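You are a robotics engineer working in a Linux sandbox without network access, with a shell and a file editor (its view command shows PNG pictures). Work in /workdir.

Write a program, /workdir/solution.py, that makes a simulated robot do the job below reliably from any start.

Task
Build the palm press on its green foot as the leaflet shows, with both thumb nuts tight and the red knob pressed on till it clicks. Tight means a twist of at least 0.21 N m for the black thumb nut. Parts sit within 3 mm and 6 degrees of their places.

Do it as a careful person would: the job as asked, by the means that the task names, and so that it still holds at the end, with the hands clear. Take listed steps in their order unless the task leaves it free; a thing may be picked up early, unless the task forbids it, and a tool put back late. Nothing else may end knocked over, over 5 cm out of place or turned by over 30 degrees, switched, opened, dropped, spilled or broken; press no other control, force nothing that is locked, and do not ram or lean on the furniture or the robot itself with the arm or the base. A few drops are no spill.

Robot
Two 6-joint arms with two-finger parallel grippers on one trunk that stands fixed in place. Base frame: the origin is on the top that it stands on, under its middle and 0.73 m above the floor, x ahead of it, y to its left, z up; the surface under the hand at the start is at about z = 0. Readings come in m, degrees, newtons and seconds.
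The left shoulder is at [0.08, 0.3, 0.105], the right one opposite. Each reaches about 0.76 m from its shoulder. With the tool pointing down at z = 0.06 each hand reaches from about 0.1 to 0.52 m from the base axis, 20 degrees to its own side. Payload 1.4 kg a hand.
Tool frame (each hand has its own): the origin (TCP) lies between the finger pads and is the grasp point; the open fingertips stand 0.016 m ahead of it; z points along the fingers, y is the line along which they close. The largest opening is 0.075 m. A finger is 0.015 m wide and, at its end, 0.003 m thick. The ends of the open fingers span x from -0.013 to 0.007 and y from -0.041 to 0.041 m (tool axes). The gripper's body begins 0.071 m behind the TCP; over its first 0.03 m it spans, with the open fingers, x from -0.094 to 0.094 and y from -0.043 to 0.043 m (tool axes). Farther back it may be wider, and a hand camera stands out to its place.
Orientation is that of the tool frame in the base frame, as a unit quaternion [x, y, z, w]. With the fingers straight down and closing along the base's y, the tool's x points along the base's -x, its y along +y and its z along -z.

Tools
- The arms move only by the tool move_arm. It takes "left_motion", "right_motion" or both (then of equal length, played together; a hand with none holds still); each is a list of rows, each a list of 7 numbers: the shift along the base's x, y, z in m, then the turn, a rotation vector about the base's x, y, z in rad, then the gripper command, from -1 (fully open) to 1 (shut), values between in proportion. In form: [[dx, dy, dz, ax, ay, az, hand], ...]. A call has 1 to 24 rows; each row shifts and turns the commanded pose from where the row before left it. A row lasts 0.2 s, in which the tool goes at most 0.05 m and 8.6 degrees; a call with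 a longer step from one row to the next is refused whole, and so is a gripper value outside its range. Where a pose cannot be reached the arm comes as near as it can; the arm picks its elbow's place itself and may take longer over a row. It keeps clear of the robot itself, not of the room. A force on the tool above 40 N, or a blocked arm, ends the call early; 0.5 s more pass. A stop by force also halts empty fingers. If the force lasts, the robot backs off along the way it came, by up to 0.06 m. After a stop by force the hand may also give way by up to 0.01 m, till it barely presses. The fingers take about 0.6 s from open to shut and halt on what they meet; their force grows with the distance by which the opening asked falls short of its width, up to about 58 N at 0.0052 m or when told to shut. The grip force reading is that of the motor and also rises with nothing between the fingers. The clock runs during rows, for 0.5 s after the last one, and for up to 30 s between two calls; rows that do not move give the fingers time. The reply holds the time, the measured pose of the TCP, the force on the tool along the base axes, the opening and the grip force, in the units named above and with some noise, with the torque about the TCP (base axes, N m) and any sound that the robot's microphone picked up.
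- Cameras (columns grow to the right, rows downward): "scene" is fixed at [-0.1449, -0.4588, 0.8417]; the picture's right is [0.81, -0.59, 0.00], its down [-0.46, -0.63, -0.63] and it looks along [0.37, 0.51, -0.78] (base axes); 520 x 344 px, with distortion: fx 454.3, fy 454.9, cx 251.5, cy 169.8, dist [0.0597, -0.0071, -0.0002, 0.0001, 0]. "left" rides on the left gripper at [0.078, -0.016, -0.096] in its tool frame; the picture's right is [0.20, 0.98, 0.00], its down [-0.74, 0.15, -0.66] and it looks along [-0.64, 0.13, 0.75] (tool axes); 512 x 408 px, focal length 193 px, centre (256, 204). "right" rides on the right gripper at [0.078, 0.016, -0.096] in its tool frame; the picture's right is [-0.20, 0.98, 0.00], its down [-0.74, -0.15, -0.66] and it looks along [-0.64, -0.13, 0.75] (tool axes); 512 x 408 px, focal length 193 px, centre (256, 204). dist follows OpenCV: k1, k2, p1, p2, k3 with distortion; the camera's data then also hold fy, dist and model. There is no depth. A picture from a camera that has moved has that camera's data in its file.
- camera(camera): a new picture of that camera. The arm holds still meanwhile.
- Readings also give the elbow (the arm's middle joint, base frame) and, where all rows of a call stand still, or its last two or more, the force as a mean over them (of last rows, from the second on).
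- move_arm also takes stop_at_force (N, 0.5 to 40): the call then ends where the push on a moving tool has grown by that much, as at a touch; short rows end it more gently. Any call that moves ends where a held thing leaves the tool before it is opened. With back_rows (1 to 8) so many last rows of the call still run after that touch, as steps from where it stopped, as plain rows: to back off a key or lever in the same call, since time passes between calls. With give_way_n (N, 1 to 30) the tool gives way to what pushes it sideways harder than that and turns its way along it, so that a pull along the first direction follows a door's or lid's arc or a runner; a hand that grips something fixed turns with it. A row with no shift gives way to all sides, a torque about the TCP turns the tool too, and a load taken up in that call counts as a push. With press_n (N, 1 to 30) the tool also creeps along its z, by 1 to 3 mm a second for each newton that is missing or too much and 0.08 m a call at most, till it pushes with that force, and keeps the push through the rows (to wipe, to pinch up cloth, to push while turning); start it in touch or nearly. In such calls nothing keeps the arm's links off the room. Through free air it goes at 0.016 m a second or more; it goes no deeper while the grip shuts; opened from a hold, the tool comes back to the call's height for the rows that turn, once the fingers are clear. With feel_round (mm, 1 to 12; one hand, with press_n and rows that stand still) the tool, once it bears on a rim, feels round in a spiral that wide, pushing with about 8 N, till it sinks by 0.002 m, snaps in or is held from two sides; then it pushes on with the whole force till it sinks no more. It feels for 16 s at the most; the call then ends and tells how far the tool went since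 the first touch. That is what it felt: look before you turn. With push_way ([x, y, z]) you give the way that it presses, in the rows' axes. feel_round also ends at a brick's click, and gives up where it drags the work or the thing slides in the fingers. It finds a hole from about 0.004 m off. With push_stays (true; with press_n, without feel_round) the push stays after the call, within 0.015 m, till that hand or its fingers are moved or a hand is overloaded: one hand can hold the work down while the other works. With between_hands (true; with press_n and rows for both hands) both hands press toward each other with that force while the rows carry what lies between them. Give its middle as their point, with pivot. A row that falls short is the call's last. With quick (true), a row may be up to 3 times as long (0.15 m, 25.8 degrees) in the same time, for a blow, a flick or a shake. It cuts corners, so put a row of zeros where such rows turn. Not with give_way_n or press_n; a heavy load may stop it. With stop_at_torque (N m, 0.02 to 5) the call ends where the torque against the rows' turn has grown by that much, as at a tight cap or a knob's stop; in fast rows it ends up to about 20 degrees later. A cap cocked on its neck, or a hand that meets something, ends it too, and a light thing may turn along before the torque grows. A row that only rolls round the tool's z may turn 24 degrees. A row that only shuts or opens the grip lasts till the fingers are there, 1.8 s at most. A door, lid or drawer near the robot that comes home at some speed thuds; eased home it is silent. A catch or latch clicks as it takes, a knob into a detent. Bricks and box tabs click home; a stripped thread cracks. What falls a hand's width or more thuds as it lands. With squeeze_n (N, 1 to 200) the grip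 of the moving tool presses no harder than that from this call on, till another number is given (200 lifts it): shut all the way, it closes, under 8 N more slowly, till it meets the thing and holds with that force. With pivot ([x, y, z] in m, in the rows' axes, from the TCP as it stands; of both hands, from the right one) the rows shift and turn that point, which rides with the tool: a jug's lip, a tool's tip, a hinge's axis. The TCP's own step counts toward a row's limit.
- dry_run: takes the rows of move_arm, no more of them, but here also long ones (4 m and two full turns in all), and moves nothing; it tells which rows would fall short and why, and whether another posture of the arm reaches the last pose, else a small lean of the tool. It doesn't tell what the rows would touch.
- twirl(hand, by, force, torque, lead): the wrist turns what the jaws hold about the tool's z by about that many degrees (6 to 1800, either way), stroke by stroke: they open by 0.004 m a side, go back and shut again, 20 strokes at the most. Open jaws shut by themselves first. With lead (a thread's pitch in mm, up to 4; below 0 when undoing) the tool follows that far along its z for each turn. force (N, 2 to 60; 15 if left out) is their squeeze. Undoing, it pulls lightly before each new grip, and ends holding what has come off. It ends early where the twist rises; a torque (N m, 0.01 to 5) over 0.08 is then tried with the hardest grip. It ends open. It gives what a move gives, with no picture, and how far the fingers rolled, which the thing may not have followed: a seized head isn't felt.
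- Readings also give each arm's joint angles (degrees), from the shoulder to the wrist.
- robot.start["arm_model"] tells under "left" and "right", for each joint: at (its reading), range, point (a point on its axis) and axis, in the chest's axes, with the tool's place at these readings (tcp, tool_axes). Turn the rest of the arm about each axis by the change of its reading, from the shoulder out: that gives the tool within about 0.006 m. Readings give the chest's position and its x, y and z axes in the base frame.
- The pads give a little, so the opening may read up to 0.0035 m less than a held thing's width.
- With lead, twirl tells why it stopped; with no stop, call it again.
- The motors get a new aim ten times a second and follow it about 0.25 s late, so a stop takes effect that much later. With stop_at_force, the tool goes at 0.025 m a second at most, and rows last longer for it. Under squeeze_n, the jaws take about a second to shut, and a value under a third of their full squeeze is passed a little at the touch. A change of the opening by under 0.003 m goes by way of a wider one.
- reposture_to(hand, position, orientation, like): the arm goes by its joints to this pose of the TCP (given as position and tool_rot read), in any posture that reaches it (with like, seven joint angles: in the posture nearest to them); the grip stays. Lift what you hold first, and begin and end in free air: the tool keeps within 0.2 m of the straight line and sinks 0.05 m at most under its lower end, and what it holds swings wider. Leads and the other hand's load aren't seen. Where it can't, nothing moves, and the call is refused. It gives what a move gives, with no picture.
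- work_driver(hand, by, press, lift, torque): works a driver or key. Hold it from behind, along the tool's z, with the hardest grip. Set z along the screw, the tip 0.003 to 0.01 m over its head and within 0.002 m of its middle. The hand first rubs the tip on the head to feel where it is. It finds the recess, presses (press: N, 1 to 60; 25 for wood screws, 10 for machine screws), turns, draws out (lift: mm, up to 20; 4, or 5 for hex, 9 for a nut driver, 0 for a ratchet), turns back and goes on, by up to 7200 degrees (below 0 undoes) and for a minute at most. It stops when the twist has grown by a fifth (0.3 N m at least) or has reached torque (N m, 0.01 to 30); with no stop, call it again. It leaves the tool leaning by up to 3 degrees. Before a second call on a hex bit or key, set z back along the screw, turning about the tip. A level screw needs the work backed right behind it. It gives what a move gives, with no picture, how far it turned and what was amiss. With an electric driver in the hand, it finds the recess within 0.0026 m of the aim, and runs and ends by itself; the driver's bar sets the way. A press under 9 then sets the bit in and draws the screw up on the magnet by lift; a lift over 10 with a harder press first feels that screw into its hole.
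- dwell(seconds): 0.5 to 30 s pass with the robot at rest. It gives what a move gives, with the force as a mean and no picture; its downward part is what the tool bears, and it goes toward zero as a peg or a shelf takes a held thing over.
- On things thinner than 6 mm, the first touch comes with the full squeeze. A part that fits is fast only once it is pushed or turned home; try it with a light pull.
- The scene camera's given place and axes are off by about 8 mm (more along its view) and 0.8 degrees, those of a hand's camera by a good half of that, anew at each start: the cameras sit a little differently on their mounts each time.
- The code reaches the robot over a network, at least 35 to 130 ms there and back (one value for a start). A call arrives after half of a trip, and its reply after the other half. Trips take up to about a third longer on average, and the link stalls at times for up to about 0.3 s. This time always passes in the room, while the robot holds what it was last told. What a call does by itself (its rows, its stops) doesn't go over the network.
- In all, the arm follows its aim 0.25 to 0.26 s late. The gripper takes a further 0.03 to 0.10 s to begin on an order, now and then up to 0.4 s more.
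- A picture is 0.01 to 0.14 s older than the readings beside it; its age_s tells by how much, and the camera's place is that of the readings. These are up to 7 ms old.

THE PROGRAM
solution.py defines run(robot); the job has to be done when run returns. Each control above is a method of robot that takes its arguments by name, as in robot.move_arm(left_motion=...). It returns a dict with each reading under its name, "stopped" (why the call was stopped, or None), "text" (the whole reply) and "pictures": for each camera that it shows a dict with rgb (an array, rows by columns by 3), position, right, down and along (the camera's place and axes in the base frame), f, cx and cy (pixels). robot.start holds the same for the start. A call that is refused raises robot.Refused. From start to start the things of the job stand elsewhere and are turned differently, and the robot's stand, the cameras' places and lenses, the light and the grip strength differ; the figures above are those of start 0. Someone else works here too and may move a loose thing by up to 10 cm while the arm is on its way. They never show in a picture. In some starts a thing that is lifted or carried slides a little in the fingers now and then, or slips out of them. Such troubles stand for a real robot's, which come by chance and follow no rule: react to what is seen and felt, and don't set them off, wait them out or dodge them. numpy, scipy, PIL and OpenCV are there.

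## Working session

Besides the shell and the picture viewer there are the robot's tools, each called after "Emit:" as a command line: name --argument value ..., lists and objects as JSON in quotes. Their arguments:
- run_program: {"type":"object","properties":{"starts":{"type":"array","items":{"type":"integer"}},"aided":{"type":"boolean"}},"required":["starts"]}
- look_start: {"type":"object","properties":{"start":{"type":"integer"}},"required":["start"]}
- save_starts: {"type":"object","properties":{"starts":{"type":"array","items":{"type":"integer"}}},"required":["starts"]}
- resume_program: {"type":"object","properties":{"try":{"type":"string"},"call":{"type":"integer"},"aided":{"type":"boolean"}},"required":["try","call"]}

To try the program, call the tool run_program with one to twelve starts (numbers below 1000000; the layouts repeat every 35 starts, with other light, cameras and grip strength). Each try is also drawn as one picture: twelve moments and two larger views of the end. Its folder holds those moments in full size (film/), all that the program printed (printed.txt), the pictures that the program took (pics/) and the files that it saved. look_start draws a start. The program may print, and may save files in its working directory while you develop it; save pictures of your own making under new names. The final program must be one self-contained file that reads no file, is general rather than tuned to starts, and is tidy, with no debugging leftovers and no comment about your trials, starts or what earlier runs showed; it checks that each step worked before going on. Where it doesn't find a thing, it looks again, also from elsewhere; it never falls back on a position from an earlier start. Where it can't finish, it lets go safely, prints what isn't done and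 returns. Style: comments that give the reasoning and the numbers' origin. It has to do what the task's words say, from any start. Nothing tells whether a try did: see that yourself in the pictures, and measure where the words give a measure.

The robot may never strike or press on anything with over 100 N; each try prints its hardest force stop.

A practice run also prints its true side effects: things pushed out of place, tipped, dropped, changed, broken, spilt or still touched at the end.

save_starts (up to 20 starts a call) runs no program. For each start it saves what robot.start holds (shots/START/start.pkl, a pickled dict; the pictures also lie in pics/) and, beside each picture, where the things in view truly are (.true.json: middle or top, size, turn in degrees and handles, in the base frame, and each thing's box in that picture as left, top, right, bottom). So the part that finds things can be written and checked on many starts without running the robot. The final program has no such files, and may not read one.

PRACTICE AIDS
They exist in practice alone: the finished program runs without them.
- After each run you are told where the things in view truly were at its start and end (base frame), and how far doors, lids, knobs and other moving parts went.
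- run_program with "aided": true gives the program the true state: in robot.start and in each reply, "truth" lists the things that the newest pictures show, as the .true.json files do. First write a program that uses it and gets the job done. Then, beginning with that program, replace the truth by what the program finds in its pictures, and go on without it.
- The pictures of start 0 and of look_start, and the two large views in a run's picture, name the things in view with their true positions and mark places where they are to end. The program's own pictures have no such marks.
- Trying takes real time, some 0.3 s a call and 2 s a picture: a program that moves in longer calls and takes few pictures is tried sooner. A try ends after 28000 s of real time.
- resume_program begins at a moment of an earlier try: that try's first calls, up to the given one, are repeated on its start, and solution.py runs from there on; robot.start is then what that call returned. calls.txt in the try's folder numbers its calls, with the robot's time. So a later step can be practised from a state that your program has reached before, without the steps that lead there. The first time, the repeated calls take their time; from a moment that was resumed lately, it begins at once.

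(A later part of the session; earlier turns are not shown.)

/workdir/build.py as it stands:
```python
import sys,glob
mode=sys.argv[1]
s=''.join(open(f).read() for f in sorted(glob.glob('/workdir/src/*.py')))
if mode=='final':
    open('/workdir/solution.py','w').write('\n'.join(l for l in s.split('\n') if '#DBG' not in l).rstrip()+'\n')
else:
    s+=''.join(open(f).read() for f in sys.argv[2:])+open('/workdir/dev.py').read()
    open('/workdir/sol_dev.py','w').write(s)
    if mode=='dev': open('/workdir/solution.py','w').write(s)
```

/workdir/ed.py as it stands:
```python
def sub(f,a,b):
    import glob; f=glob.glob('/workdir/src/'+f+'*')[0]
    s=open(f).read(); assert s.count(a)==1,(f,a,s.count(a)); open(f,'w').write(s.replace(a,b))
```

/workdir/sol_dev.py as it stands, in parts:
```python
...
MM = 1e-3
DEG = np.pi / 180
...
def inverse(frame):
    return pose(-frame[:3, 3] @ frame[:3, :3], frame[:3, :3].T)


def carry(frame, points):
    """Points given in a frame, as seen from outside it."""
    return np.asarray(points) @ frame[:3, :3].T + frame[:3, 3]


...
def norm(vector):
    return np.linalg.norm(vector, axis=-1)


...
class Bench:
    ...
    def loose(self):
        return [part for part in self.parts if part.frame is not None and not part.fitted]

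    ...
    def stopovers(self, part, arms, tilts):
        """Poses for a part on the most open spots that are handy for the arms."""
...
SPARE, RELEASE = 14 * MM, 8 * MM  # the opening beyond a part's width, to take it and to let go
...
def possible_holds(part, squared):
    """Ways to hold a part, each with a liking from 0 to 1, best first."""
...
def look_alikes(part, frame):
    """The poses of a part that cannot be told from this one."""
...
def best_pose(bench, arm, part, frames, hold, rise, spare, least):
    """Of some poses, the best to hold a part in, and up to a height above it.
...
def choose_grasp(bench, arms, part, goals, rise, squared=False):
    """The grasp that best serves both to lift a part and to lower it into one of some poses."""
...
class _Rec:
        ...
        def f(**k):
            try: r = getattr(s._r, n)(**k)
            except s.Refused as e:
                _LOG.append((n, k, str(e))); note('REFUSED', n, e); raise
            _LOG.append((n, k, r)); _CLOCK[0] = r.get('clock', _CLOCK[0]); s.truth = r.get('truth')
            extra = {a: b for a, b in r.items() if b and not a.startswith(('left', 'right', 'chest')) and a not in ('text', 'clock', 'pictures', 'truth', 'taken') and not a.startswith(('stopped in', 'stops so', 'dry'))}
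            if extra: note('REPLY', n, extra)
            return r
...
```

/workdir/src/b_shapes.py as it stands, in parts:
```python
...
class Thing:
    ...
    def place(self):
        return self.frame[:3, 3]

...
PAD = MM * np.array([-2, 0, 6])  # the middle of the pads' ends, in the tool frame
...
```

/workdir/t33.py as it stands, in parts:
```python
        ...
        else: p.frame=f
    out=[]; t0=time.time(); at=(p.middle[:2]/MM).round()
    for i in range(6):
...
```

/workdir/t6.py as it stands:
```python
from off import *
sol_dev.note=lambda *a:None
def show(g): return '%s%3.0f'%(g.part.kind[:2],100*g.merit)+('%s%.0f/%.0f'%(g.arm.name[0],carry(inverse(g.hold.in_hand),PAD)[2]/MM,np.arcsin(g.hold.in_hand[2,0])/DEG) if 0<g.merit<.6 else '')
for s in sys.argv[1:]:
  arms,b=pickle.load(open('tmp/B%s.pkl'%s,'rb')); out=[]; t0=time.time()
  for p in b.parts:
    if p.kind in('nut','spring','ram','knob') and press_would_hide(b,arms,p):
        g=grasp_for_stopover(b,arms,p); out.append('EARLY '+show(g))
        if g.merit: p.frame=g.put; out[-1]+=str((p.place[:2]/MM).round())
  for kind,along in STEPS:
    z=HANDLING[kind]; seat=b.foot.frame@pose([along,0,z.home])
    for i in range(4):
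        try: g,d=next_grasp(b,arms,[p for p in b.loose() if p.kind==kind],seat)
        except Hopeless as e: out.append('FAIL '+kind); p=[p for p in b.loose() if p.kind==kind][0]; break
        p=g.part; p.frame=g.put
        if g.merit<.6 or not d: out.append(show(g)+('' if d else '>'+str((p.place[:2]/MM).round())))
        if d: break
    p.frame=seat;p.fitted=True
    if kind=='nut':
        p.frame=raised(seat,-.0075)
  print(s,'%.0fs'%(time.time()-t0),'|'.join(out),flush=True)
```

```bash
cd /workdir; cat > tmp/p.py <<'EOF'
from ed import sub
sub('h_','''    place = best.part.place
    for other in sorted(bench.loose(), key=lambda part: norm(part.place - place))[1:]:
        if worth > 0.15 or norm(other.place - place) > 0.16:
''','''    ends = np.array([best.part.place[:2], seat[:2, 3]])
    away = {part: norm(part.place[:2] - ends).min() for part in bench.loose()}
    for other in sorted(away, key=away.get)[1:]:
        if worth > 0.15 or away[other] > 0.18:
''')
EOF
PYTHONPATH=. python3 tmp/p.py; python3 build.py x; export OMP_NUM_THREADS=1 OPENBLAS_NUM_THREADS=1; sed -i "s/out=\[\]; t0=time.time()$/renew(b); out=[]; t0=time.time()/" t6.py; (python3 t6.py $(seq 0 17) > tmp/o1 2>&1 & python3 t6.py $(seq 18 34) > tmp/o2 2>&1; wait); cat tmp/o1 tmp/o2 | grep -E ">|FAIL|EARLY| [0-9]l| [0-9]r| 1[0-9][lr]" | cut -c1-200; cat > tmp/q.py <<'EOF'
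import sys; sys.argv=['x',sys.argv[1],str(int(sys.argv[1])+1)]
exec(open('t33.py').read())
print('lift only',choose_grasp(b,arms,p,look_alikes(p,p.frame),.03).merit, {tuple(f[:2,3].round(2)) for f in b.stopovers(p,arms,[0])})
for l,h in possible_holds(p,False):
    m=[best_pose(b,a,p,look_alikes(p,p.frame),h,.03,SPARE,0)[0] for a in arms]
    if max(m)>0: print((carry(inverse(h.in_hand),PAD)/MM).round().astype(int)[::2],round(np.arctan2(h.in_hand[0,2],-h.in_hand[2,2])/DEG),np.round(m,1),end=';') if abs(h.in_hand[2,2])<.8 else 0
EOF
PYTHONPATH=. python3 tmp/q.py 40 | cut -c1-900
```

```text
5 21s EARLY nu 91[ 305. -245.]|nu 42l18/-40
9 12s di 49r23/-30|br 59l28/0>[330. 235.]
10 14s di 79>[205. -90.]
12 12s di 32r23/-20|br 66>[ 275. -360.]
20 21s EARLY nu 58l18/30[ 235. -165.]|di 21l23/-30
21 22s EARLY nu 48r18/0[140. -45.]|sp 46r29/-10
22 20s EARLY nu 76[105. 100.]|di 80>[ 175. -110.]
23 17s sl 97>[115. -75.]|br 29r14/10|ra 50r86/30
25 18s di 98>[ 165. -105.]|sl 48r66/40|nu 41l18/-40
29 16s EARLY nu 83[310. 150.]
31 13s di 97>[135. -70.]Traceback (most recent call last):
  File "/workdir/tmp/q.py", line 2, in <module>
    exec(open('t33.py').read())
    ~~~~^^^^^^^^^^^^^^^^^^^^^^^
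  File "<string>", line 2, in <module>
  File "/workdir/off.py", line 2, in <module>
    import sol_dev
  File "/workdir/sol_dev.py", line 16, in <module>
    import cv2
ModuleNotFoundError: No module named 'cv2'
```

```bash
cd /workdir; export OMP_NUM_THREADS=1; PYTHONPATH=.:$PYTHONPATH python3 tmp/q.py 40 | cut -c1-1100
```

```text
40 19 nut 180  [337. 323.] 8s FAIL
lift only 0.3617179061466018 {(np.float64(0.17), np.float64(-0.06)), (np.float64(0.16), np.float64(-0.1)), (np.float64(0.28), np.float64(0.29))}
[-4  1] 138 [0.6 0. ];[4 1] 138 [0.6 0. ];
```

```bash
cd /workdir; python3 - <<'EOF'
from ed import sub
sub('h_','[15, 18, 11, 1]','[15, 18, 11, 0]')
sub('h_','[12, 24], [82, 90, 98]],','[12, 24], [82, 93, 104]],')
EOF
python3 build.py dev; python3 -c "import solution"
```

```text
(no output)
```

Emit:
run_program --starts '[36,37,38,43,40,44,55,56,57,58,60,66]' --aided true

```text
start 36: the program ran to its end; ended at 172 s after 107 calls; force stops 0; side effects: pp die is still touched; picture: runs/030_start36/film.png
truly, at the start (base frame, m): brass nest die middle [0.366, 0.085, 0.01], turned 47.0 degrees; spacer sleeve middle [0.144, 0.042, 0.038], turned -66.0 degrees; spacer sleeve middle [0.124, 0.106, 0.038], turned -23.0 degrees; green press bridge middle [0.184, -0.149, 0.012], turned -107.0 degrees; steel ram middle [0.316, -0.026, 0.051], turned -81.0 degrees; black thumb nut middle [0.378, 0.241, 0.008], turned 60.0 degrees; black thumb nut middle [0.332, 0.145, 0.008], turned -8.0 degrees; red palm knob middle [0.208, -0.005, 0.016], turned -171.0 degrees; big plunger middle [0.337, 0.433, 0.016], turned -60.0 degrees; big plunger middle [0.299, 0.433, 0.016], turned -130.0 degrees; short steel spring coils middle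 [0.337, 0.477, 0.016], slid to 0.0 (shut 0.0, open 0.007); big plunger middle [0.261, 0.433, 0.016], turned 160.0 degrees; short steel spring middle [0.337, 0.477, 0.009], turned 90.0 degrees; spring and plunger holder middle [0.28, 0.455, 0.006], turned -90.0 degrees; ram holder middle [0.33, -0.105, 0.019], turned -90.0 degrees; short steel spring middle [0.299, 0.477, 0.009], turned 90.0 degrees
truly, at the end (base frame, m): brass nest die middle [0.234, 0.11, 0.032], turned -3.0 degrees; spacer sleeve middle [0.144, 0.042, 0.038], turned -66.0 degrees; spacer sleeve middle [0.124, 0.106, 0.038], turned -23.0 degrees; green press bridge middle [0.184, -0.149, 0.012], turned -107.0 degrees; return spring middle [0.263, 0.004, 0.008], turned 74.0 degrees; steel ram middle [0.316, -0.026, 0.051], turned -81.0 degrees; black thumb nut middle [0.378, 0.241, 0.008], turned 60.0 degrees; black thumb nut middle [0.332, 0.145, 0.008], turned -8.0 degrees; red palm knob middle [0.208, -0.005, 0.016], turned -171.0 degrees; return spring coils middle [0.263, 0.004, 0.023], slid to 0.0 (shut 0.0, open 0.014); ram holder middle [0.33, -0.105, 0.019], turned -90.0 degrees; palm press leaflet middle [0.551, 0.079, 0.133], turned -96.0 degrees; big plunger middle [0.223, 0.433, 0.016], turned 90.0 degrees; big plunger middle [0.261, 0.433, 0.016], turned 160.0 degrees; big plunger middle [0.299, 0.433, 0.016], turned -130.0 degrees; big plunger middle [0.337, 0.433, 0.016], turned -60.0 degrees
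truly, parts that move: short steel spring coils slides from 0 (shut) to 7 (open) mm: 0 at the start, 0 to 0 on the way, 0 at the end; return spring coils slides from 0 (shut) to 14 (open) mm: 0 at the start, 0 to 0 on the way, 0 at the end
k), met * ramp(colour_share(moved, views), 0.05, 0.25)
                                               ~~~~~~~~~~~~^^^^^^^^^^^^^^
  File "solution.py", line 779, in colour_share
    filled = sum((mask * view.colour(LOOKS[thing.kind][0])).sum() for mask, view in zip(masks, views))
  File "solution.py", line 779, in <genexpr>
    filled = sum((mask * view.colour(LOOKS[thing.kind][0])).sum() for mask, view in zip(masks, views))
                                     ~~~~~^^^^^^^^^^^^
KeyError: 'foot'

start 37: the program ran to its end; ended at 168 s after 109 calls; force stops 0; side effects: pp die is still touched; picture: runs/030_start37/film.png
truly, at the start (base frame, m): brass nest die middle [0.446, 0.204, 0.01], turned 62.0 degrees; spacer sleeve middle [0.216, 0.094, 0.038], turned 55.0 degrees; spacer sleeve middle [0.394, 0.349, 0.038], turned -110.0 degrees; green press bridge middle [0.254, -0.248, 0.012], turned 114.0 degrees; return spring middle [0.378, 0.112, 0.008], turned 163.0 degrees; steel ram middle [0.451, 0.093, 0.051], turned -101.0 degrees; black thumb nut middle [0.354, -0.022, 0.008], turned -138.0 degrees; black thumb nut middle [0.231, 0.364, 0.008], turned -104.0 degrees; red palm knob middle [0.244, -0.033, 0.016], turned -18.0 degrees; big plunger middle [0.387, 0.433, 0.016], turned -60.0 degrees; big plunger middle [0.349, 0.433, 0.016], turned -130.0 degrees; big plunger middle [0.311, 0.433, 0.016], turned 160.0 degrees; return spring coils middle [0.378, 0.112, 0.023], slid to 0.0 (shut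 0.0, open 0.014); spring and plunger holder middle [0.33, 0.455, 0.006], turned -90.0 degrees; short steel spring coils middle [0.387, 0.477, 0.016], slid to 0.0 (shut 0.0, open 0.007); big plunger middle [0.273, 0.433, 0.016], turned 90.0 degrees
truly, at the end (base frame, m): brass nest die middle [0.283, 0.112, 0.032], turned -19.0 degrees; spacer sleeve middle [0.216, 0.094, 0.038], turned 55.0 degrees; spacer sleeve middle [0.394, 0.349, 0.038], turned -110.0 degrees; green press bridge middle [0.254, -0.248, 0.012], turned 114.0 degrees; return spring middle [0.378, 0.112, 0.008], turned 163.0 degrees; steel ram middle [0.451, 0.093, 0.051], turned -101.0 degrees; black thumb nut middle [0.354, -0.022, 0.008], turned -138.0 degrees; black thumb nut middle [0.231, 0.364, 0.008], turned -104.0 degrees; red palm knob middle [0.244, -0.033, 0.016], turned -18.0 degrees; return spring coils middle [0.378, 0.112, 0.023], slid to 0.0 (shut 0.0, open 0.014); ram holder middle [0.38, -0.105, 0.019], turned -90.0 degrees; palm press leaflet middle [0.587, 0.06, 0.133], turned -90.0 degrees; big plunger middle [0.349, 0.433, 0.016], turned -130.0 degrees; big plunger middle [0.387, 0.433, 0.016], turned -60.0 degrees; spring and plunger holder middle [0.33, 0.455, 0.006], turned -90.0 degrees
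truly, parts that move: return spring coils slides from 0 (shut) to 14 (open) mm: 0 at the start, 0 to 0 on the way, 0 at the end; short steel spring coils slides from 0 (shut) to 7 (open) mm: 0 at the start, 0 to 0 on the way, 0 at the end
k), met * ramp(colour_share(moved, views), 0.05, 0.25)
                                               ~~~~~~~~~~~~^^^^^^^^^^^^^^
  File "solution.py", line 779, in colour_share
    filled = sum((mask * view.colour(LOOKS[thing.kind][0])).sum() for mask, view in zip(masks, views))
  File "solution.py", line 779, in <genexpr>
    filled = sum((mask * view.colour(LOOKS[thing.kind][0])).sum() for mask, view in zip(masks, views))
                                     ~~~~~^^^^^^^^^^^^
KeyError: 'foot'

start 38: the program ran to its end; ended at 179 s after 108 calls; force stops 0; side effects: pp die is still touched; picture: runs/030_start38/film.png
truly, at the start (base frame, m): brass nest die middle [0.167, -0.069, 0.01], turned 137.0 degrees; spacer sleeve middle [0.386, -0.042, 0.038], turned 96.0 degrees; spacer sleeve middle [0.456, 0.336, 0.038], turned -4.0 degrees; green press bridge middle [0.248, -0.224, 0.012], turned 176.0 degrees; steel ram middle [0.368, 0.137, 0.051], turned 127.0 degrees; black thumb nut middle [0.253, -0.092, 0.008], turned 121.0 degrees; black thumb nut middle [0.315, -0.101, 0.008], turned 174.0 degrees; red palm knob middle [0.431, 0.042, 0.016], turned -89.0 degrees; big plunger middle [0.387, 0.383, 0.016], turned -60.0 degrees; big plunger middle [0.349, 0.383, 0.016], turned -130.0 degrees; big plunger middle [0.311, 0.383, 0.016], turned 160.0 degrees; short steel spring coils middle [0.387, 0.427, 0.016], slid to 0.0 (shut 0.0, open 0.007); spring and plunger holder middle [0.33, 0.405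, 0.006], turned -90.0 degrees; short steel spring middle [0.387, 0.427, 0.009], turned 90.0 degrees; short steel spring coils middle [0.349, 0.427, 0.016], slid to 0.0 (shut 0.0, open 0.007); ram holder middle [0.38, -0.155, 0.019], turned -90.0 degrees
truly, at the end (base frame, m): brass nest die middle [0.275, 0.06, 0.031], turned -42.0 degrees; spacer sleeve middle [0.386, -0.042, 0.038], turned 96.0 degrees; spacer sleeve middle [0.456, 0.336, 0.038], turned -4.0 degrees; green press bridge middle [0.248, -0.224, 0.012], turned 176.0 degrees; steel ram middle [0.368, 0.137, 0.051], turned 127.0 degrees; black thumb nut middle [0.253, -0.092, 0.008], turned 121.0 degrees; black thumb nut middle [0.315, -0.101, 0.008], turned 174.0 degrees; red palm knob middle [0.431, 0.042, 0.016], turned -89.0 degrees; ram holder middle [0.38, -0.155, 0.019], turned -90.0 degrees; palm press leaflet middle [0.574, 0.069, 0.133], turned -90.0 degrees; big plunger middle [0.273, 0.383, 0.016], turned 90.0 degrees; big plunger middle [0.311, 0.383, 0.016], turned 160.0 degrees; big plunger middle [0.349, 0.383, 0.016], turned -130.0 degrees; big plunger middle [0.387, 0.383, 0.016], turned -60.0 degrees; spring and plunger holder middle [0.33, 0.405, 0.006], turned -90.0 degrees
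truly, parts that move: short steel spring coils slides from 0 (shut) to 7 (open) mm: 0 at the start, 0 to 0 on the way, 0 at the end; return spring coils slides from 0 (shut) to 14 (open) mm: 0 at the start, 0 to 0 on the way, 0 at the end
k), met * ramp(colour_share(moved, views), 0.05, 0.25)
                                               ~~~~~~~~~~~~^^^^^^^^^^^^^^
  File "solution.py", line 779, in colour_share
    filled = sum((mask * view.colour(LOOKS[thing.kind][0])).sum() for mask, view in zip(masks, views))
  File "solution.py", line 779, in <genexpr>
    filled = sum((mask * view.colour(LOOKS[thing.kind][0])).sum() for mask, view in zip(masks, views))
                                     ~~~~~^^^^^^^^^^^^
KeyError: 'foot'

start 43: the program ran to its end; ended at 179 s after 109 calls; force stops 0; side effects: pp die is still touched; picture: runs/030_start43/film.png
truly, at the start (base frame, m): brass nest die middle [0.373, 0.118, 0.01], turned 60.0 degrees; spacer sleeve middle [0.205, 0.373, 0.038], turned 146.0 degrees; spacer sleeve middle [0.268, 0.157, 0.038], turned 159.0 degrees; green press bridge middle [0.118, 0.091, 0.012], turned -113.0 degrees; steel ram middle [0.394, -0.022, 0.051], turned -61.0 degrees; black thumb nut middle [0.401, 0.265, 0.008], turned -53.0 degrees; black thumb nut middle [0.275, 0.322, 0.008], turned -102.0 degrees; red palm knob middle [0.336, -0.179, 0.016], turned -42.0 degrees; big plunger middle [0.387, 0.383, 0.016], turned -60.0 degrees; big plunger middle [0.349, 0.383, 0.016], turned -130.0 degrees; big plunger middle [0.311, 0.383, 0.016], turned 160.0 degrees; short steel spring coils middle [0.387, 0.427, 0.016], slid to 0.0 (shut 0.0, open 0.007); spring and plunger holder middle [0.33, 0.405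, 0.006], turned -90.0 degrees; short steel spring middle [0.387, 0.427, 0.009], turned 90.0 degrees; short steel spring coils middle [0.349, 0.427, 0.016], slid to 0.0 (shut 0.0, open 0.007); short steel spring middle [0.349, 0.427, 0.009], turned 90.0 degrees
truly, at the end (base frame, m): brass nest die middle [0.284, 0.06, 0.032], turned 9.0 degrees; spacer sleeve middle [0.205, 0.373, 0.038], turned 146.0 degrees; spacer sleeve middle [0.268, 0.157, 0.038], turned 159.0 degrees; green press bridge middle [0.118, 0.091, 0.012], turned -113.0 degrees; steel ram middle [0.394, -0.022, 0.051], turned -61.0 degrees; black thumb nut middle [0.401, 0.265, 0.008], turned -53.0 degrees; black thumb nut middle [0.275, 0.322, 0.008], turned -102.0 degrees; red palm knob middle [0.336, -0.179, 0.016], turned -42.0 degrees; ram holder middle [0.36, -0.045, 0.019], turned -122.0 degrees; return spring coils middle [0.274, -0.205, 0.023], slid to 0.0 (shut 0.0, open 0.014); palm press leaflet middle [0.564, 0.126, 0.133], turned -86.0 degrees; big plunger middle [0.273, 0.383, 0.016], turned 90.0 degrees; big plunger middle [0.311, 0.383, 0.016], turned 160.0 degrees; big plunger middle [0.349, 0.383, 0.016], turned -130.0 degrees; big plunger middle [0.387, 0.383, 0.016], turned -60.0 degrees; spring and plunger holder middle [0.33, 0.405, 0.006], turned -90.0 degrees
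truly, parts that move: short steel spring coils slides from 0 (shut) to 7 (open) mm: 0 at the start, 0 to 0 on the way, 0 at the end; return spring coils slides from 0 (shut) to 14 (open) mm: 0 at the start, 0 to 0 on the way, 0 at the end
k), met * ramp(colour_share(moved, views), 0.05, 0.25)
                                               ~~~~~~~~~~~~^^^^^^^^^^^^^^
  File "solution.py", line 779, in colour_share
    filled = sum((mask * view.colour(LOOKS[thing.kind][0])).sum() for mask, view in zip(masks, views))
  File "solution.py", line 779, in <genexpr>
    filled = sum((mask * view.colour(LOOKS[thing.kind][0])).sum() for mask, view in zip(masks, views))
                                     ~~~~~^^^^^^^^^^^^
KeyError: 'foot'

start 40: the program ran to its end; ended at 231 s after 142 calls; force stops 0; side effects: pp die is still touched; picture: runs/030_start40/film.png
truly, at the start (base frame, m): brass nest die middle [0.137, 0.132, 0.01], turned 138.0 degrees; spacer sleeve middle [0.333, 0.016, 0.038], turned 108.0 degrees; spacer sleeve middle [0.241, 0.266, 0.038], turned -156.0 degrees; green press bridge middle [0.235, -0.317, 0.012], turned 109.0 degrees; steel ram middle [0.088, -0.023, 0.051], turned 20.0 degrees; black thumb nut middle [0.166, 0.058, 0.008], turned -41.0 degrees; red palm knob middle [0.248, -0.15, 0.016], turned 45.0 degrees; big plunger middle [0.337, 0.383, 0.016], turned -60.0 degrees; big plunger middle [0.299, 0.383, 0.016], turned -130.0 degrees; short steel spring coils middle [0.337, 0.427, 0.016], slid to 0.0 (shut 0.0, open 0.007); short steel spring middle [0.337, 0.427, 0.009], turned 90.0 degrees; ram holder middle [0.33, -0.155, 0.019], turned -90.0 degrees; big plunger middle [0.261, 0.383, 0.016], turned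 160.0 degrees; short steel spring coils middle [0.299, 0.427, 0.016], slid to 0.0 (shut 0.0, open 0.007); spring and plunger holder middle [0.28, 0.405, 0.006], turned -90.0 degrees; short steel spring middle [0.299, 0.427, 0.009], turned 90.0 degrees
truly, at the end (base frame, m): brass nest die middle [0.227, 0.059, 0.033], turned 29.0 degrees; spacer sleeve middle [0.333, 0.016, 0.038], turned 108.0 degrees; spacer sleeve middle [0.241, 0.266, 0.038], turned -156.0 degrees; green press bridge middle [0.235, -0.317, 0.012], turned 109.0 degrees; return spring middle [0.264, -0.078, 0.008], turned -83.0 degrees; steel ram middle [0.088, -0.023, 0.051], turned 20.0 degrees; black thumb nut middle [0.299, -0.25, 0.008], turned 150.0 degrees; black thumb nut middle [0.158, 0.25, 0.008], turned 173.0 degrees; red palm knob middle [0.248, -0.15, 0.016], turned 45.0 degrees; return spring coils middle [0.264, -0.078, 0.023], slid to 0.0 (shut 0.0, open 0.014); ram holder middle [0.33, -0.155, 0.019], turned -90.0 degrees; palm press leaflet middle [0.539, -0.037, 0.133], turned -89.0 degrees; big plunger middle [0.223, 0.383, 0.016], turned 90.0 degrees; big plunger middle [0.261, 0.383, 0.016], turned 160.0 degrees; big plunger middle [0.299, 0.383, 0.016], turned -130.0 degrees; big plunger middle [0.337, 0.383, 0.016], turned -60.0 degrees
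truly, parts that move: short steel spring coils slides from 0 (shut) to 7 (open) mm: 0 at the start, 0 to 0 on the way, 0 at the end; return spring coils slides from 0 (shut) to 14 (open) mm: 0 at the start, 0 to 0 on the way, 0 at the end
k), met * ramp(colour_share(moved, views), 0.05, 0.25)
                                               ~~~~~~~~~~~~^^^^^^^^^^^^^^
  File "solution.py", line 779, in colour_share
    filled = sum((mask * view.colour(LOOKS[thing.kind][0])).sum() for mask, view in zip(masks, views))
  File "solution.py", line 779, in <genexpr>
    filled = sum((mask * view.colour(LOOKS[thing.kind][0])).sum() for mask, view in zip(masks, views))
                                     ~~~~~^^^^^^^^^^^^
KeyError: 'foot'

start 44: the program ran to its end; ended at 192 s after 113 calls; force stops 0; side effects: pp die is still touched; picture: runs/030_start44/film.png
truly, at the start (base frame, m): brass nest die middle [0.209, 0.186, 0.01], turned -65.0 degrees; spacer sleeve middle [0.304, 0.156, 0.038], turned 137.0 degrees; spacer sleeve middle [0.255, 0.271, 0.038], turned -145.0 degrees; green press bridge middle [0.069, 0.146, 0.012], turned -88.0 degrees; return spring middle [0.165, -0.119, 0.008], turned 40.0 degrees; steel ram middle [0.307, 0.11, 0.051], turned 0.0 degrees; black thumb nut middle [0.248, -0.096, 0.008], turned -116.0 degrees; black thumb nut middle [0.2, 0.283, 0.008], turned 47.0 degrees; red palm knob middle [0.127, 0.017, 0.016], turned 85.0 degrees; big plunger middle [0.337, 0.383, 0.016], turned -60.0 degrees; big plunger middle [0.299, 0.383, 0.016], turned -130.0 degrees; short steel spring coils middle [0.337, 0.427, 0.016], slid to 0.0 (shut 0.0, open 0.007); short steel spring middle [0.337, 0.427, 0.009],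 turned 90.0 degrees; ram holder middle [0.33, -0.155, 0.019], turned -90.0 degrees; big plunger middle [0.261, 0.383, 0.016], turned 160.0 degrees; short steel spring coils middle [0.299, 0.427, 0.016], slid to 0.0 (shut 0.0, open 0.007)
truly, at the end (base frame, m): brass nest die middle [0.229, 0.061, 0.031], turned -115.0 degrees; spacer sleeve middle [0.304, 0.156, 0.038], turned 137.0 degrees; spacer sleeve middle [0.255, 0.271, 0.038], turned -145.0 degrees; green press bridge middle [0.069, 0.146, 0.012], turned -88.0 degrees; return spring middle [0.165, -0.119, 0.008], turned 40.0 degrees; steel ram middle [0.307, 0.11, 0.051], turned 0.0 degrees; black thumb nut middle [0.248, -0.096, 0.008], turned -116.0 degrees; black thumb nut middle [0.2, 0.283, 0.008], turned 47.0 degrees; red palm knob middle [0.127, 0.017, 0.016], turned 85.0 degrees; return spring coils middle [0.165, -0.119, 0.023], slid to 0.0 (shut 0.0, open 0.014); ram holder middle [0.33, -0.155, 0.019], turned -90.0 degrees; palm press leaflet middle [0.513, 0.085, 0.133], turned -92.0 degrees; big plunger middle [0.223, 0.383, 0.016], turned 90.0 degrees; big plunger middle [0.261, 0.383, 0.016], turned 160.0 degrees; big plunger middle [0.299, 0.383, 0.016], turned -130.0 degrees; big plunger middle [0.337, 0.383, 0.016], turned -60.0 degrees
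truly, parts that move: short steel spring coils slides from 0 (shut) to 7 (open) mm: 0 at the start, 0 to 0 on the way, 0 at the end; return spring coils slides from 0 (shut) to 14 (open) mm: 0 at the start, 0 to 0 on the way, 0 at the end
k), met * ramp(colour_share(moved, views), 0.05, 0.25)
                                               ~~~~~~~~~~~~^^^^^^^^^^^^^^
  File "solution.py", line 779, in colour_share
    filled = sum((mask * view.colour(LOOKS[thing.kind][0])).sum() for mask, view in zip(masks, views))
  File "solution.py", line 779, in <genexpr>
    filled = sum((mask * view.colour(LOOKS[thing.kind][0])).sum() for mask, view in zip(masks, views))
                                     ~~~~~^^^^^^^^^^^^
KeyError: 'foot'

start 55: the program ran to its end; ended at 206 s after 133 calls; force stops 0; side effects: pp die is still touched; picture: runs/030_start55/film.png
truly, at the start (base frame, m): brass nest die middle [0.411, 0.13, 0.01], turned 86.0 degrees; spacer sleeve middle [0.365, 0.023, 0.038], turned -138.0 degrees; spacer sleeve middle [0.143, 0.034, 0.038], turned 154.0 degrees; green press bridge middle [0.166, -0.107, 0.012], turned -150.0 degrees; return spring middle [0.192, 0.202, 0.008], turned 156.0 degrees; steel ram middle [0.424, -0.043, 0.051], turned -113.0 degrees; black thumb nut middle [0.213, 0.002, 0.008], turned 95.0 degrees; black thumb nut middle [0.364, 0.222, 0.008], turned -18.0 degrees; red palm knob middle [0.244, -0.276, 0.016], turned 89.0 degrees; big plunger middle [0.387, 0.383, 0.016], turned -60.0 degrees; big plunger middle [0.349, 0.383, 0.016], turned -130.0 degrees; big plunger middle [0.311, 0.383, 0.016], turned 160.0 degrees; short steel spring coils middle [0.387, 0.427, 0.016], slid to 0.0 (shut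 0.0, open 0.007); spring and plunger holder middle [0.33, 0.405, 0.006], turned -90.0 degrees; short steel spring middle [0.387, 0.427, 0.009], turned 90.0 degrees; short steel spring coils middle [0.349, 0.427, 0.016], slid to 0.0 (shut 0.0, open 0.007)
truly, at the end (base frame, m): brass nest die middle [0.284, 0.061, 0.031], turned 26.0 degrees; spacer sleeve middle [0.365, 0.023, 0.038], turned -138.0 degrees; spacer sleeve middle [0.143, 0.034, 0.038], turned 154.0 degrees; green press bridge middle [0.166, -0.107, 0.012], turned -150.0 degrees; return spring middle [0.192, 0.202, 0.008], turned 156.0 degrees; steel ram middle [0.424, -0.043, 0.051], turned -113.0 degrees; black thumb nut middle [0.23, -0.167, 0.008], turned 20.0 degrees; black thumb nut middle [0.364, 0.222, 0.008], turned -18.0 degrees; red palm knob middle [0.244, -0.276, 0.016], turned 89.0 degrees; return spring coils middle [0.192, 0.202, 0.023], slid to 0.0 (shut 0.0, open 0.014); ram holder middle [0.38, -0.155, 0.019], turned -90.0 degrees; palm press leaflet middle [0.576, 0.024, 0.133], turned -89.0 degrees; big plunger middle [0.273, 0.383, 0.016], turned 90.0 degrees; big plunger middle [0.311, 0.383, 0.016], turned 160.0 degrees; big plunger middle [0.349, 0.383, 0.016], turned -130.0 degrees; big plunger middle [0.387, 0.383, 0.016], turned -60.0 degrees
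truly, parts that move: short steel spring coils slides from 0 (shut) to 7 (open) mm: 0 at the start, 0 to 0 on the way, 0 at the end; return spring coils slides from 0 (shut) to 14 (open) mm: 0 at the start, 0 to 0 on the way, 0 at the end
k), met * ramp(colour_share(moved, views), 0.05, 0.25)
                                               ~~~~~~~~~~~~^^^^^^^^^^^^^^
  File "solution.py", line 779, in colour_share
    filled = sum((mask * view.colour(LOOKS[thing.kind][0])).sum() for mask, view in zip(masks, views))
  File "solution.py", line 779, in <genexpr>
    filled = sum((mask * view.colour(LOOKS[thing.kind][0])).sum() for mask, view in zip(masks, views))
                                     ~~~~~^^^^^^^^^^^^
KeyError: 'foot'

start 56: the program ran to its end; ended at 367 s after 220 calls; force stops 0; side effects: pp die is still touched; picture: runs/030_start56/film.png
truly, at the start (base frame, m): brass nest die middle [0.25, 0.134, 0.01], turned 88.0 degrees; spacer sleeve middle [0.339, 0.097, 0.038], turned -29.0 degrees; spacer sleeve middle [0.41, 0.093, 0.038], turned -169.0 degrees; green press bridge middle [0.11, -0.131, 0.012], turned 139.0 degrees; return spring middle [0.337, -0.07, 0.008], turned 18.0 degrees; steel ram middle [0.417, -0.319, 0.051], turned -165.0 degrees; black thumb nut middle [0.34, -0.02, 0.008], turned 176.0 degrees; black thumb nut middle [0.367, -0.168, 0.008], turned -116.0 degrees; red palm knob middle [0.292, -0.223, 0.016], turned -43.0 degrees; big plunger middle [0.387, 0.283, 0.016], turned -60.0 degrees; short steel spring coils middle [0.387, 0.327, 0.016], slid to 0.0 (shut 0.0, open 0.007); big plunger middle [0.349, 0.283, 0.016], turned -130.0 degrees; short steel spring middle [0.387, 0.327, 0.009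], turned 90.0 degrees; ram holder middle [0.38, -0.255, 0.019], turned -90.0 degrees; short steel spring coils middle [0.349, 0.327, 0.016], slid to 0.0 (shut 0.0, open 0.007); short steel spring middle [0.349, 0.327, 0.009], turned 90.0 degrees
truly, at the end (base frame, m): brass nest die middle [0.285, -0.041, 0.031], turned -84.0 degrees; spacer sleeve middle [0.339, 0.097, 0.038], turned -29.0 degrees; spacer sleeve middle [0.41, 0.093, 0.038], turned -169.0 degrees; green press bridge middle [0.11, -0.131, 0.012], turned 139.0 degrees; return spring middle [0.139, -0.046, 0.008], turned 92.0 degrees; steel ram middle [0.417, -0.319, 0.051], turned -165.0 degrees; black thumb nut middle [0.137, 0.043, 0.008], turned 101.0 degrees; black thumb nut middle [0.367, -0.168, 0.008], turned -116.0 degrees; red palm knob middle [0.292, -0.223, 0.016], turned -43.0 degrees; return spring coils middle [0.139, -0.046, 0.023], slid to 0.0 (shut 0.0, open 0.014); ram holder middle [0.38, -0.255, 0.019], turned -90.0 degrees; palm press leaflet middle [0.559, -0.092, 0.133], turned -91.0 degrees; big plunger middle [0.273, 0.283, 0.016], turned 90.0 degrees; big plunger middle [0.311, 0.283, 0.016], turned 160.0 degrees; big plunger middle [0.349, 0.283, 0.016], turned -130.0 degrees; big plunger middle [0.387, 0.283, 0.016], turned -60.0 degrees
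truly, parts that move: short steel spring coils slides from 0 (shut) to 7 (open) mm: 0 at the start, 0 to 0 on the way, 0 at the end; return spring coils slides from 0 (shut) to 14 (open) mm: 0 at the start, 0 to 2.2 on the way, 0 at the end
the right hand does not get where it is sent
the die is not seen in the fingers
right arm: stopped in row 1 (right hand): the held thing left the tool; the commanded pose is now the measured one
the die has slipped out of the fingers
k), met * ramp(colour_share(moved, views), 0.05, 0.25)
                                               ~~~~~~~~~~~~^^^^^^^^^^^^^^
  File "solution.py", line 779, in colour_share
    filled = sum((mask * view.colour(LOOKS[thing.kind][0])).sum() for mask, view in zip(masks, views))
  File "solution.py", line 779, in <genexpr>
    filled = sum((mask * view.colour(LOOKS[thing.kind][0])).sum() for mask, view in zip(masks, views))
                                     ~~~~~^^^^^^^^^^^^
KeyError: 'foot'

start 57: the program ran to its end; ended at 261 s after 160 calls; force stops 0; side effects: pp die is still touched; picture: runs/030_start57/film.png
truly, at the start (base frame, m): brass nest die middle [0.276, 0.213, 0.01], turned -162.0 degrees; spacer sleeve middle [0.203, 0.021, 0.038], turned 53.0 degrees; spacer sleeve middle [0.441, 0.198, 0.038], turned -45.0 degrees; green press bridge middle [0.338, 0.251, 0.012], turned -84.0 degrees; return spring middle [0.198, 0.067, 0.008], turned 94.0 degrees; steel ram middle [0.332, 0.14, 0.051], turned 93.0 degrees; black thumb nut middle [0.444, 0.33, 0.008], turned -141.0 degrees; black thumb nut middle [0.317, 0.01, 0.008], turned 77.0 degrees; red palm knob middle [0.268, -0.106, 0.016], turned -41.0 degrees; big plunger middle [0.387, 0.433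, 0.016], turned -60.0 degrees; big plunger middle [0.349, 0.433, 0.016], turned -130.0 degrees; big plunger middle [0.311, 0.433, 0.016], turned 160.0 degrees; spring and plunger holder middle [0.33, 0.455, 0.006], turned -90.0 degrees; short steel spring coils middle [0.387, 0.477, 0.016], slid to 0.0 (shut 0.0, open 0.007); big plunger middle [0.273, 0.433, 0.016], turned 90.0 degrees; short steel spring coils middle [0.349, 0.477, 0.016], slid to 0.0 (shut 0.0, open 0.007)
truly, at the end (base frame, m): brass nest die middle [0.277, 0.111, 0.032], turned -91.0 degrees; spacer sleeve middle [0.203, 0.021, 0.038], turned 53.0 degrees; spacer sleeve middle [0.441, 0.198, 0.038], turned -45.0 degrees; green press bridge middle [0.338, 0.251, 0.012], turned -84.0 degrees; steel ram middle [0.332, 0.14, 0.051], turned 93.0 degrees; black thumb nut middle [0.444, 0.33, 0.008], turned -141.0 degrees; black thumb nut middle [0.097, 0.103, 0.008], turned 91.0 degrees; red palm knob middle [0.268, -0.106, 0.016], turned -41.0 degrees; ram holder middle [0.38, -0.105, 0.019], turned -90.0 degrees; palm press leaflet middle [0.588, 0.094, 0.133], turned -88.0 degrees; big plunger middle [0.273, 0.433, 0.016], turned 90.0 degrees; big plunger middle [0.349, 0.433, 0.016], turned -130.0 degrees; big plunger middle [0.387, 0.433, 0.016], turned -60.0 degrees; spring and plunger holder middle [0.33, 0.455, 0.006], turned -90.0 degrees
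truly, parts that move: short steel spring coils slides from 0 (shut) to 7 (open) mm: 0 at the start, 0 to 0 on the way, 0 at the end; return spring coils slides from 0 (shut) to 14 (open) mm: 0 at the start, 0 to 0 on the way, 0 at the end
k), met * ramp(colour_share(moved, views), 0.05, 0.25)
                                               ~~~~~~~~~~~~^^^^^^^^^^^^^^
  File "solution.py", line 779, in colour_share
    filled = sum((mask * view.colour(LOOKS[thing.kind][0])).sum() for mask, view in zip(masks, views))
  File "solution.py", line 779, in <genexpr>
    filled = sum((mask * view.colour(LOOKS[thing.kind][0])).sum() for mask, view in zip(masks, views))
                                     ~~~~~^^^^^^^^^^^^
KeyError: 'foot'

start 58: the program ran to its end; ended at 234 s after 145 calls; force stops 0; side effects: pp die is still touched; picture: runs/030_start58/film.png
truly, at the start (base frame, m): brass nest die middle [0.358, -0.358, 0.01], turned -64.0 degrees; spacer sleeve middle [0.308, -0.308, 0.038], turned 27.0 degrees; spacer sleeve middle [0.203, -0.162, 0.038], turned -106.0 degrees; return spring middle [0.066, -0.587, 0.008], turned -155.0 degrees; steel ram middle [0.292, -0.447, 0.051], turned -153.0 degrees; black thumb nut middle [0.363, -0.177, 0.008], turned 33.0 degrees; black thumb nut middle [0.072, -0.143, 0.008], turned 55.0 degrees; red palm knob middle [0.262, -0.634, 0.016], turned -5.0 degrees; set of cord locks leaflet middle [0.498, 0.251, 0.133], turned -91.0 degrees; palm press leaflet middle [0.528, -0.236, 0.133], turned -81.0 degrees; red barrel tray middle [0.265, 0.445, 0.006], turned -90.0 degrees; ram holder middle [0.33, -0.505, 0.019], turned -90.0 degrees; short steel spring coils middle [0.337, 0.077,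 0.016], slid to 0.0 (shut 0.0, open 0.007); short steel spring middle [0.337, 0.077, 0.009], turned 90.0 degrees; big plunger middle [0.337, 0.033, 0.016], turned -60.0 degrees; spring and plunger holder middle [0.28, 0.055, 0.006], turned -90.0 degrees
truly, at the end (base frame, m): brass nest die middle [0.233, -0.29, 0.031], turned -15.0 degrees; spacer sleeve middle [0.122, -0.073, 0.038], turned 112.0 degrees; spacer sleeve middle [0.203, -0.162, 0.038], turned -106.0 degrees; green press bridge middle [0.159, -0.441, 0.012], turned 145.0 degrees; return spring middle [0.066, -0.587, 0.008], turned -155.0 degrees; steel ram middle [0.292, -0.447, 0.051], turned -153.0 degrees; black thumb nut middle [0.363, -0.177, 0.008], turned 33.0 degrees; black thumb nut middle [0.072, -0.143, 0.008], turned 55.0 degrees; red palm knob middle [0.262, -0.634, 0.016], turned -5.0 degrees; ram holder middle [0.33, -0.505, 0.019], turned -90.0 degrees; palm press leaflet middle [0.528, -0.236, 0.133], turned -81.0 degrees; big plunger middle [0.223, 0.033, 0.016], turned 90.0 degrees; big plunger middle [0.261, 0.033, 0.016], turned 160.0 degrees; big plunger middle [0.299, 0.033, 0.016], turned -130.0 degrees; return spring coils middle [0.066, -0.587, 0.023], slid to 0.0 (shut 0.0, open 0.014); big plunger middle [0.337, 0.033, 0.016], turned -60.0 degrees
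truly, parts that move: short steel spring coils slides from 0 (shut) to 7 (open) mm: 0 at the start, 0 to 0 on the way, 0 at the end; return spring coils slides from 0 (shut) to 14 (open) mm: 0 at the start, 0 to 0 on the way, 0 at the end
k), met * ramp(colour_share(moved, views), 0.05, 0.25)
                                               ~~~~~~~~~~~~^^^^^^^^^^^^^^
  File "solution.py", line 779, in colour_share
    filled = sum((mask * view.colour(LOOKS[thing.kind][0])).sum() for mask, view in zip(masks, views))
  File "solution.py", line 779, in <genexpr>
    filled = sum((mask * view.colour(LOOKS[thing.kind][0])).sum() for mask, view in zip(masks, views))
                                     ~~~~~^^^^^^^^^^^^
KeyError: 'foot'

start 60: the program ran to its end; ended at 259 s after 152 calls; force stops 0; side effects: pp die is still touched; picture: runs/030_start60/film.png
truly, at the start (base frame, m): brass nest die middle [0.489, 0.376, 0.01], turned 54.0 degrees; spacer sleeve middle [0.127, 0.219, 0.038], turned -85.0 degrees; spacer sleeve middle [0.295, 0.336, 0.038], turned -108.0 degrees; green press bridge middle [0.16, 0.02, 0.012], turned -14.0 degrees; return spring middle [0.41, 0.282, 0.008], turned -76.0 degrees; steel ram middle [0.159, 0.17, 0.051], turned -36.0 degrees; black thumb nut middle [0.355, 0.382, 0.008], turned 84.0 degrees; black thumb nut middle [0.147, 0.355, 0.008], turned 158.0 degrees; red palm knob middle [0.292, -0.193, 0.016], turned -156.0 degrees; return spring coils middle [0.41, 0.282, 0.023], slid to 0.0 (shut 0.0, open 0.014); big plunger middle [0.387, 0.483, 0.016], turned -60.0 degrees; big plunger middle [0.349, 0.483, 0.016], turned -130.0 degrees; big plunger middle [0.311, 0.483, 0.016], turned 160.0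 degrees; big plunger middle [0.273, 0.483, 0.016], turned 90.0 degrees; spring and plunger holder middle [0.33, 0.505, 0.006], turned -90.0 degrees; short steel spring coils middle [0.387, 0.527, 0.016], slid to 0.0 (shut 0.0, open 0.007)
truly, at the end (base frame, m): brass nest die middle [0.284, 0.16, 0.032], turned -36.0 degrees; spacer sleeve middle [0.127, 0.219, 0.038], turned -85.0 degrees; spacer sleeve middle [0.295, 0.336, 0.038], turned -108.0 degrees; green press bridge middle [0.16, 0.02, 0.012], turned -14.0 degrees; steel ram middle [0.159, 0.17, 0.051], turned -36.0 degrees; black thumb nut middle [0.355, 0.382, 0.008], turned 84.0 degrees; red palm knob middle [0.292, -0.193, 0.016], turned -156.0 degrees; return spring coils middle [0.41, 0.282, 0.023], slid to 0.0 (shut 0.0, open 0.014); ram holder middle [0.38, -0.055, 0.019], turned -90.0 degrees; palm press leaflet middle [0.578, 0.111, 0.133], turned -80.0 degrees; big plunger middle [0.349, 0.483, 0.016], turned -130.0 degrees; big plunger middle [0.387, 0.483, 0.016], turned -60.0 degrees; spring and plunger holder middle [0.33, 0.505, 0.006], turned -90.0 degrees
truly, parts that move: return spring coils slides from 0 (shut) to 14 (open) mm: 0 at the start, 0 to 0 on the way, 0 at the end; short steel spring coils slides from 0 (shut) to 7 (open) mm: 0 at the start, 0 to 0 on the way, 0 at the end
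k), met * ramp(colour_share(moved, views), 0.05, 0.25)
                                               ~~~~~~~~~~~~^^^^^^^^^^^^^^
  File "solution.py", line 779, in colour_share
    filled = sum((mask * view.colour(LOOKS[thing.kind][0])).sum() for mask, view in zip(masks, views))
  File "solution.py", line 779, in <genexpr>
    filled = sum((mask * view.colour(LOOKS[thing.kind][0])).sum() for mask, view in zip(masks, views))
                                     ~~~~~^^^^^^^^^^^^
KeyError: 'foot'

start 66: the program ran to its end; ended at 251 s after 149 calls; force stops 0; side effects: pp die is still touched; picture: runs/030_start66/film.png
truly, at the start (base frame, m): brass nest die middle [0.403, 0.097, 0.01], turned -122.0 degrees; spacer sleeve middle [0.351, 0.3, 0.038], turned 161.0 degrees; spacer sleeve middle [0.421, 0.171, 0.038], turned -98.0 degrees; green press bridge middle [0.177, -0.015, 0.012], turned 142.0 degrees; return spring middle [0.405, -0.134, 0.008], turned 6.0 degrees; steel ram middle [0.339, 0.014, 0.051], turned 94.0 degrees; black thumb nut middle [0.177, 0.149, 0.008], turned -56.0 degrees; black thumb nut middle [0.167, 0.26, 0.008], turned -5.0 degrees; red palm knob middle [0.195, -0.132, 0.016], turned 158.0 degrees; return spring coils middle [0.405, -0.134, 0.023], slid to 0.0 (shut 0.0, open 0.014); big plunger middle [0.387, 0.483, 0.016], turned -60.0 degrees; big plunger middle [0.349, 0.483, 0.016], turned -130.0 degrees; big plunger middle [0.311, 0.483, 0.016], turned 160.0 degrees; spring and plunger holder middle [0.33, 0.505, 0.006], turned -90.0 degrees; short steel spring coils middle [0.387, 0.527, 0.016], slid to 0.0 (shut 0.0, open 0.007); short steel spring coils middle [0.349, 0.527, 0.016], slid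 to 0.0 (shut 0.0, open 0.007)
truly, at the end (base frame, m): brass nest die middle [0.275, 0.162, 0.032], turned -1.0 degrees; spacer sleeve middle [0.351, 0.3, 0.038], turned 161.0 degrees; spacer sleeve middle [0.421, 0.171, 0.038], turned -98.0 degrees; green press bridge middle [0.177, -0.015, 0.012], turned 142.0 degrees; return spring middle [0.405, -0.134, 0.008], turned 6.0 degrees; steel ram middle [0.339, 0.014, 0.051], turned 94.0 degrees; black thumb nut middle [0.177, 0.149, 0.008], turned -56.0 degrees; black thumb nut middle [0.167, 0.26, 0.008], turned -5.0 degrees; red palm knob middle [0.195, -0.132, 0.016], turned 158.0 degrees; ram holder middle [0.38, -0.055, 0.019], turned -90.0 degrees; palm press leaflet middle [0.568, 0.061, 0.133], turned -87.0 degrees; big plunger middle [0.273, 0.483, 0.016], turned 90.0 degrees; big plunger middle [0.311, 0.483, 0.016], turned 160.0 degrees; return spring coils middle [0.405, -0.134, 0.023], slid to 0.0 (shut 0.0, open 0.014); big plunger middle [0.349, 0.483, 0.016], turned -130.0 degrees; big plunger middle [0.387, 0.483, 0.016], turned -60.0 degrees
truly, parts that move: return spring coils slides from 0 (shut) to 14 (open) mm: 0 at the start, 0 to 0 on the way, 0 at the end; short steel spring coils slides from 0 (shut) to 7 (open) mm: 0 at the start, 0 to 0 on the way, 0 at the end
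k), met * ramp(colour_share(moved, views), 0.05, 0.25)
                                               ~~~~~~~~~~~~^^^^^^^^^^^^^^
  File "solution.py", line 779, in colour_share
    filled = sum((mask * view.colour(LOOKS[thing.kind][0])).sum() for mask, view in zip(masks, views))
  File "solution.py", line 779, in <genexpr>
    filled = sum((mask * view.colour(LOOKS[thing.kind][0])).sum() for mask, view in zip(masks, views))
                                     ~~~~~^^^^^^^^^^^^
KeyError: 'foot'
```

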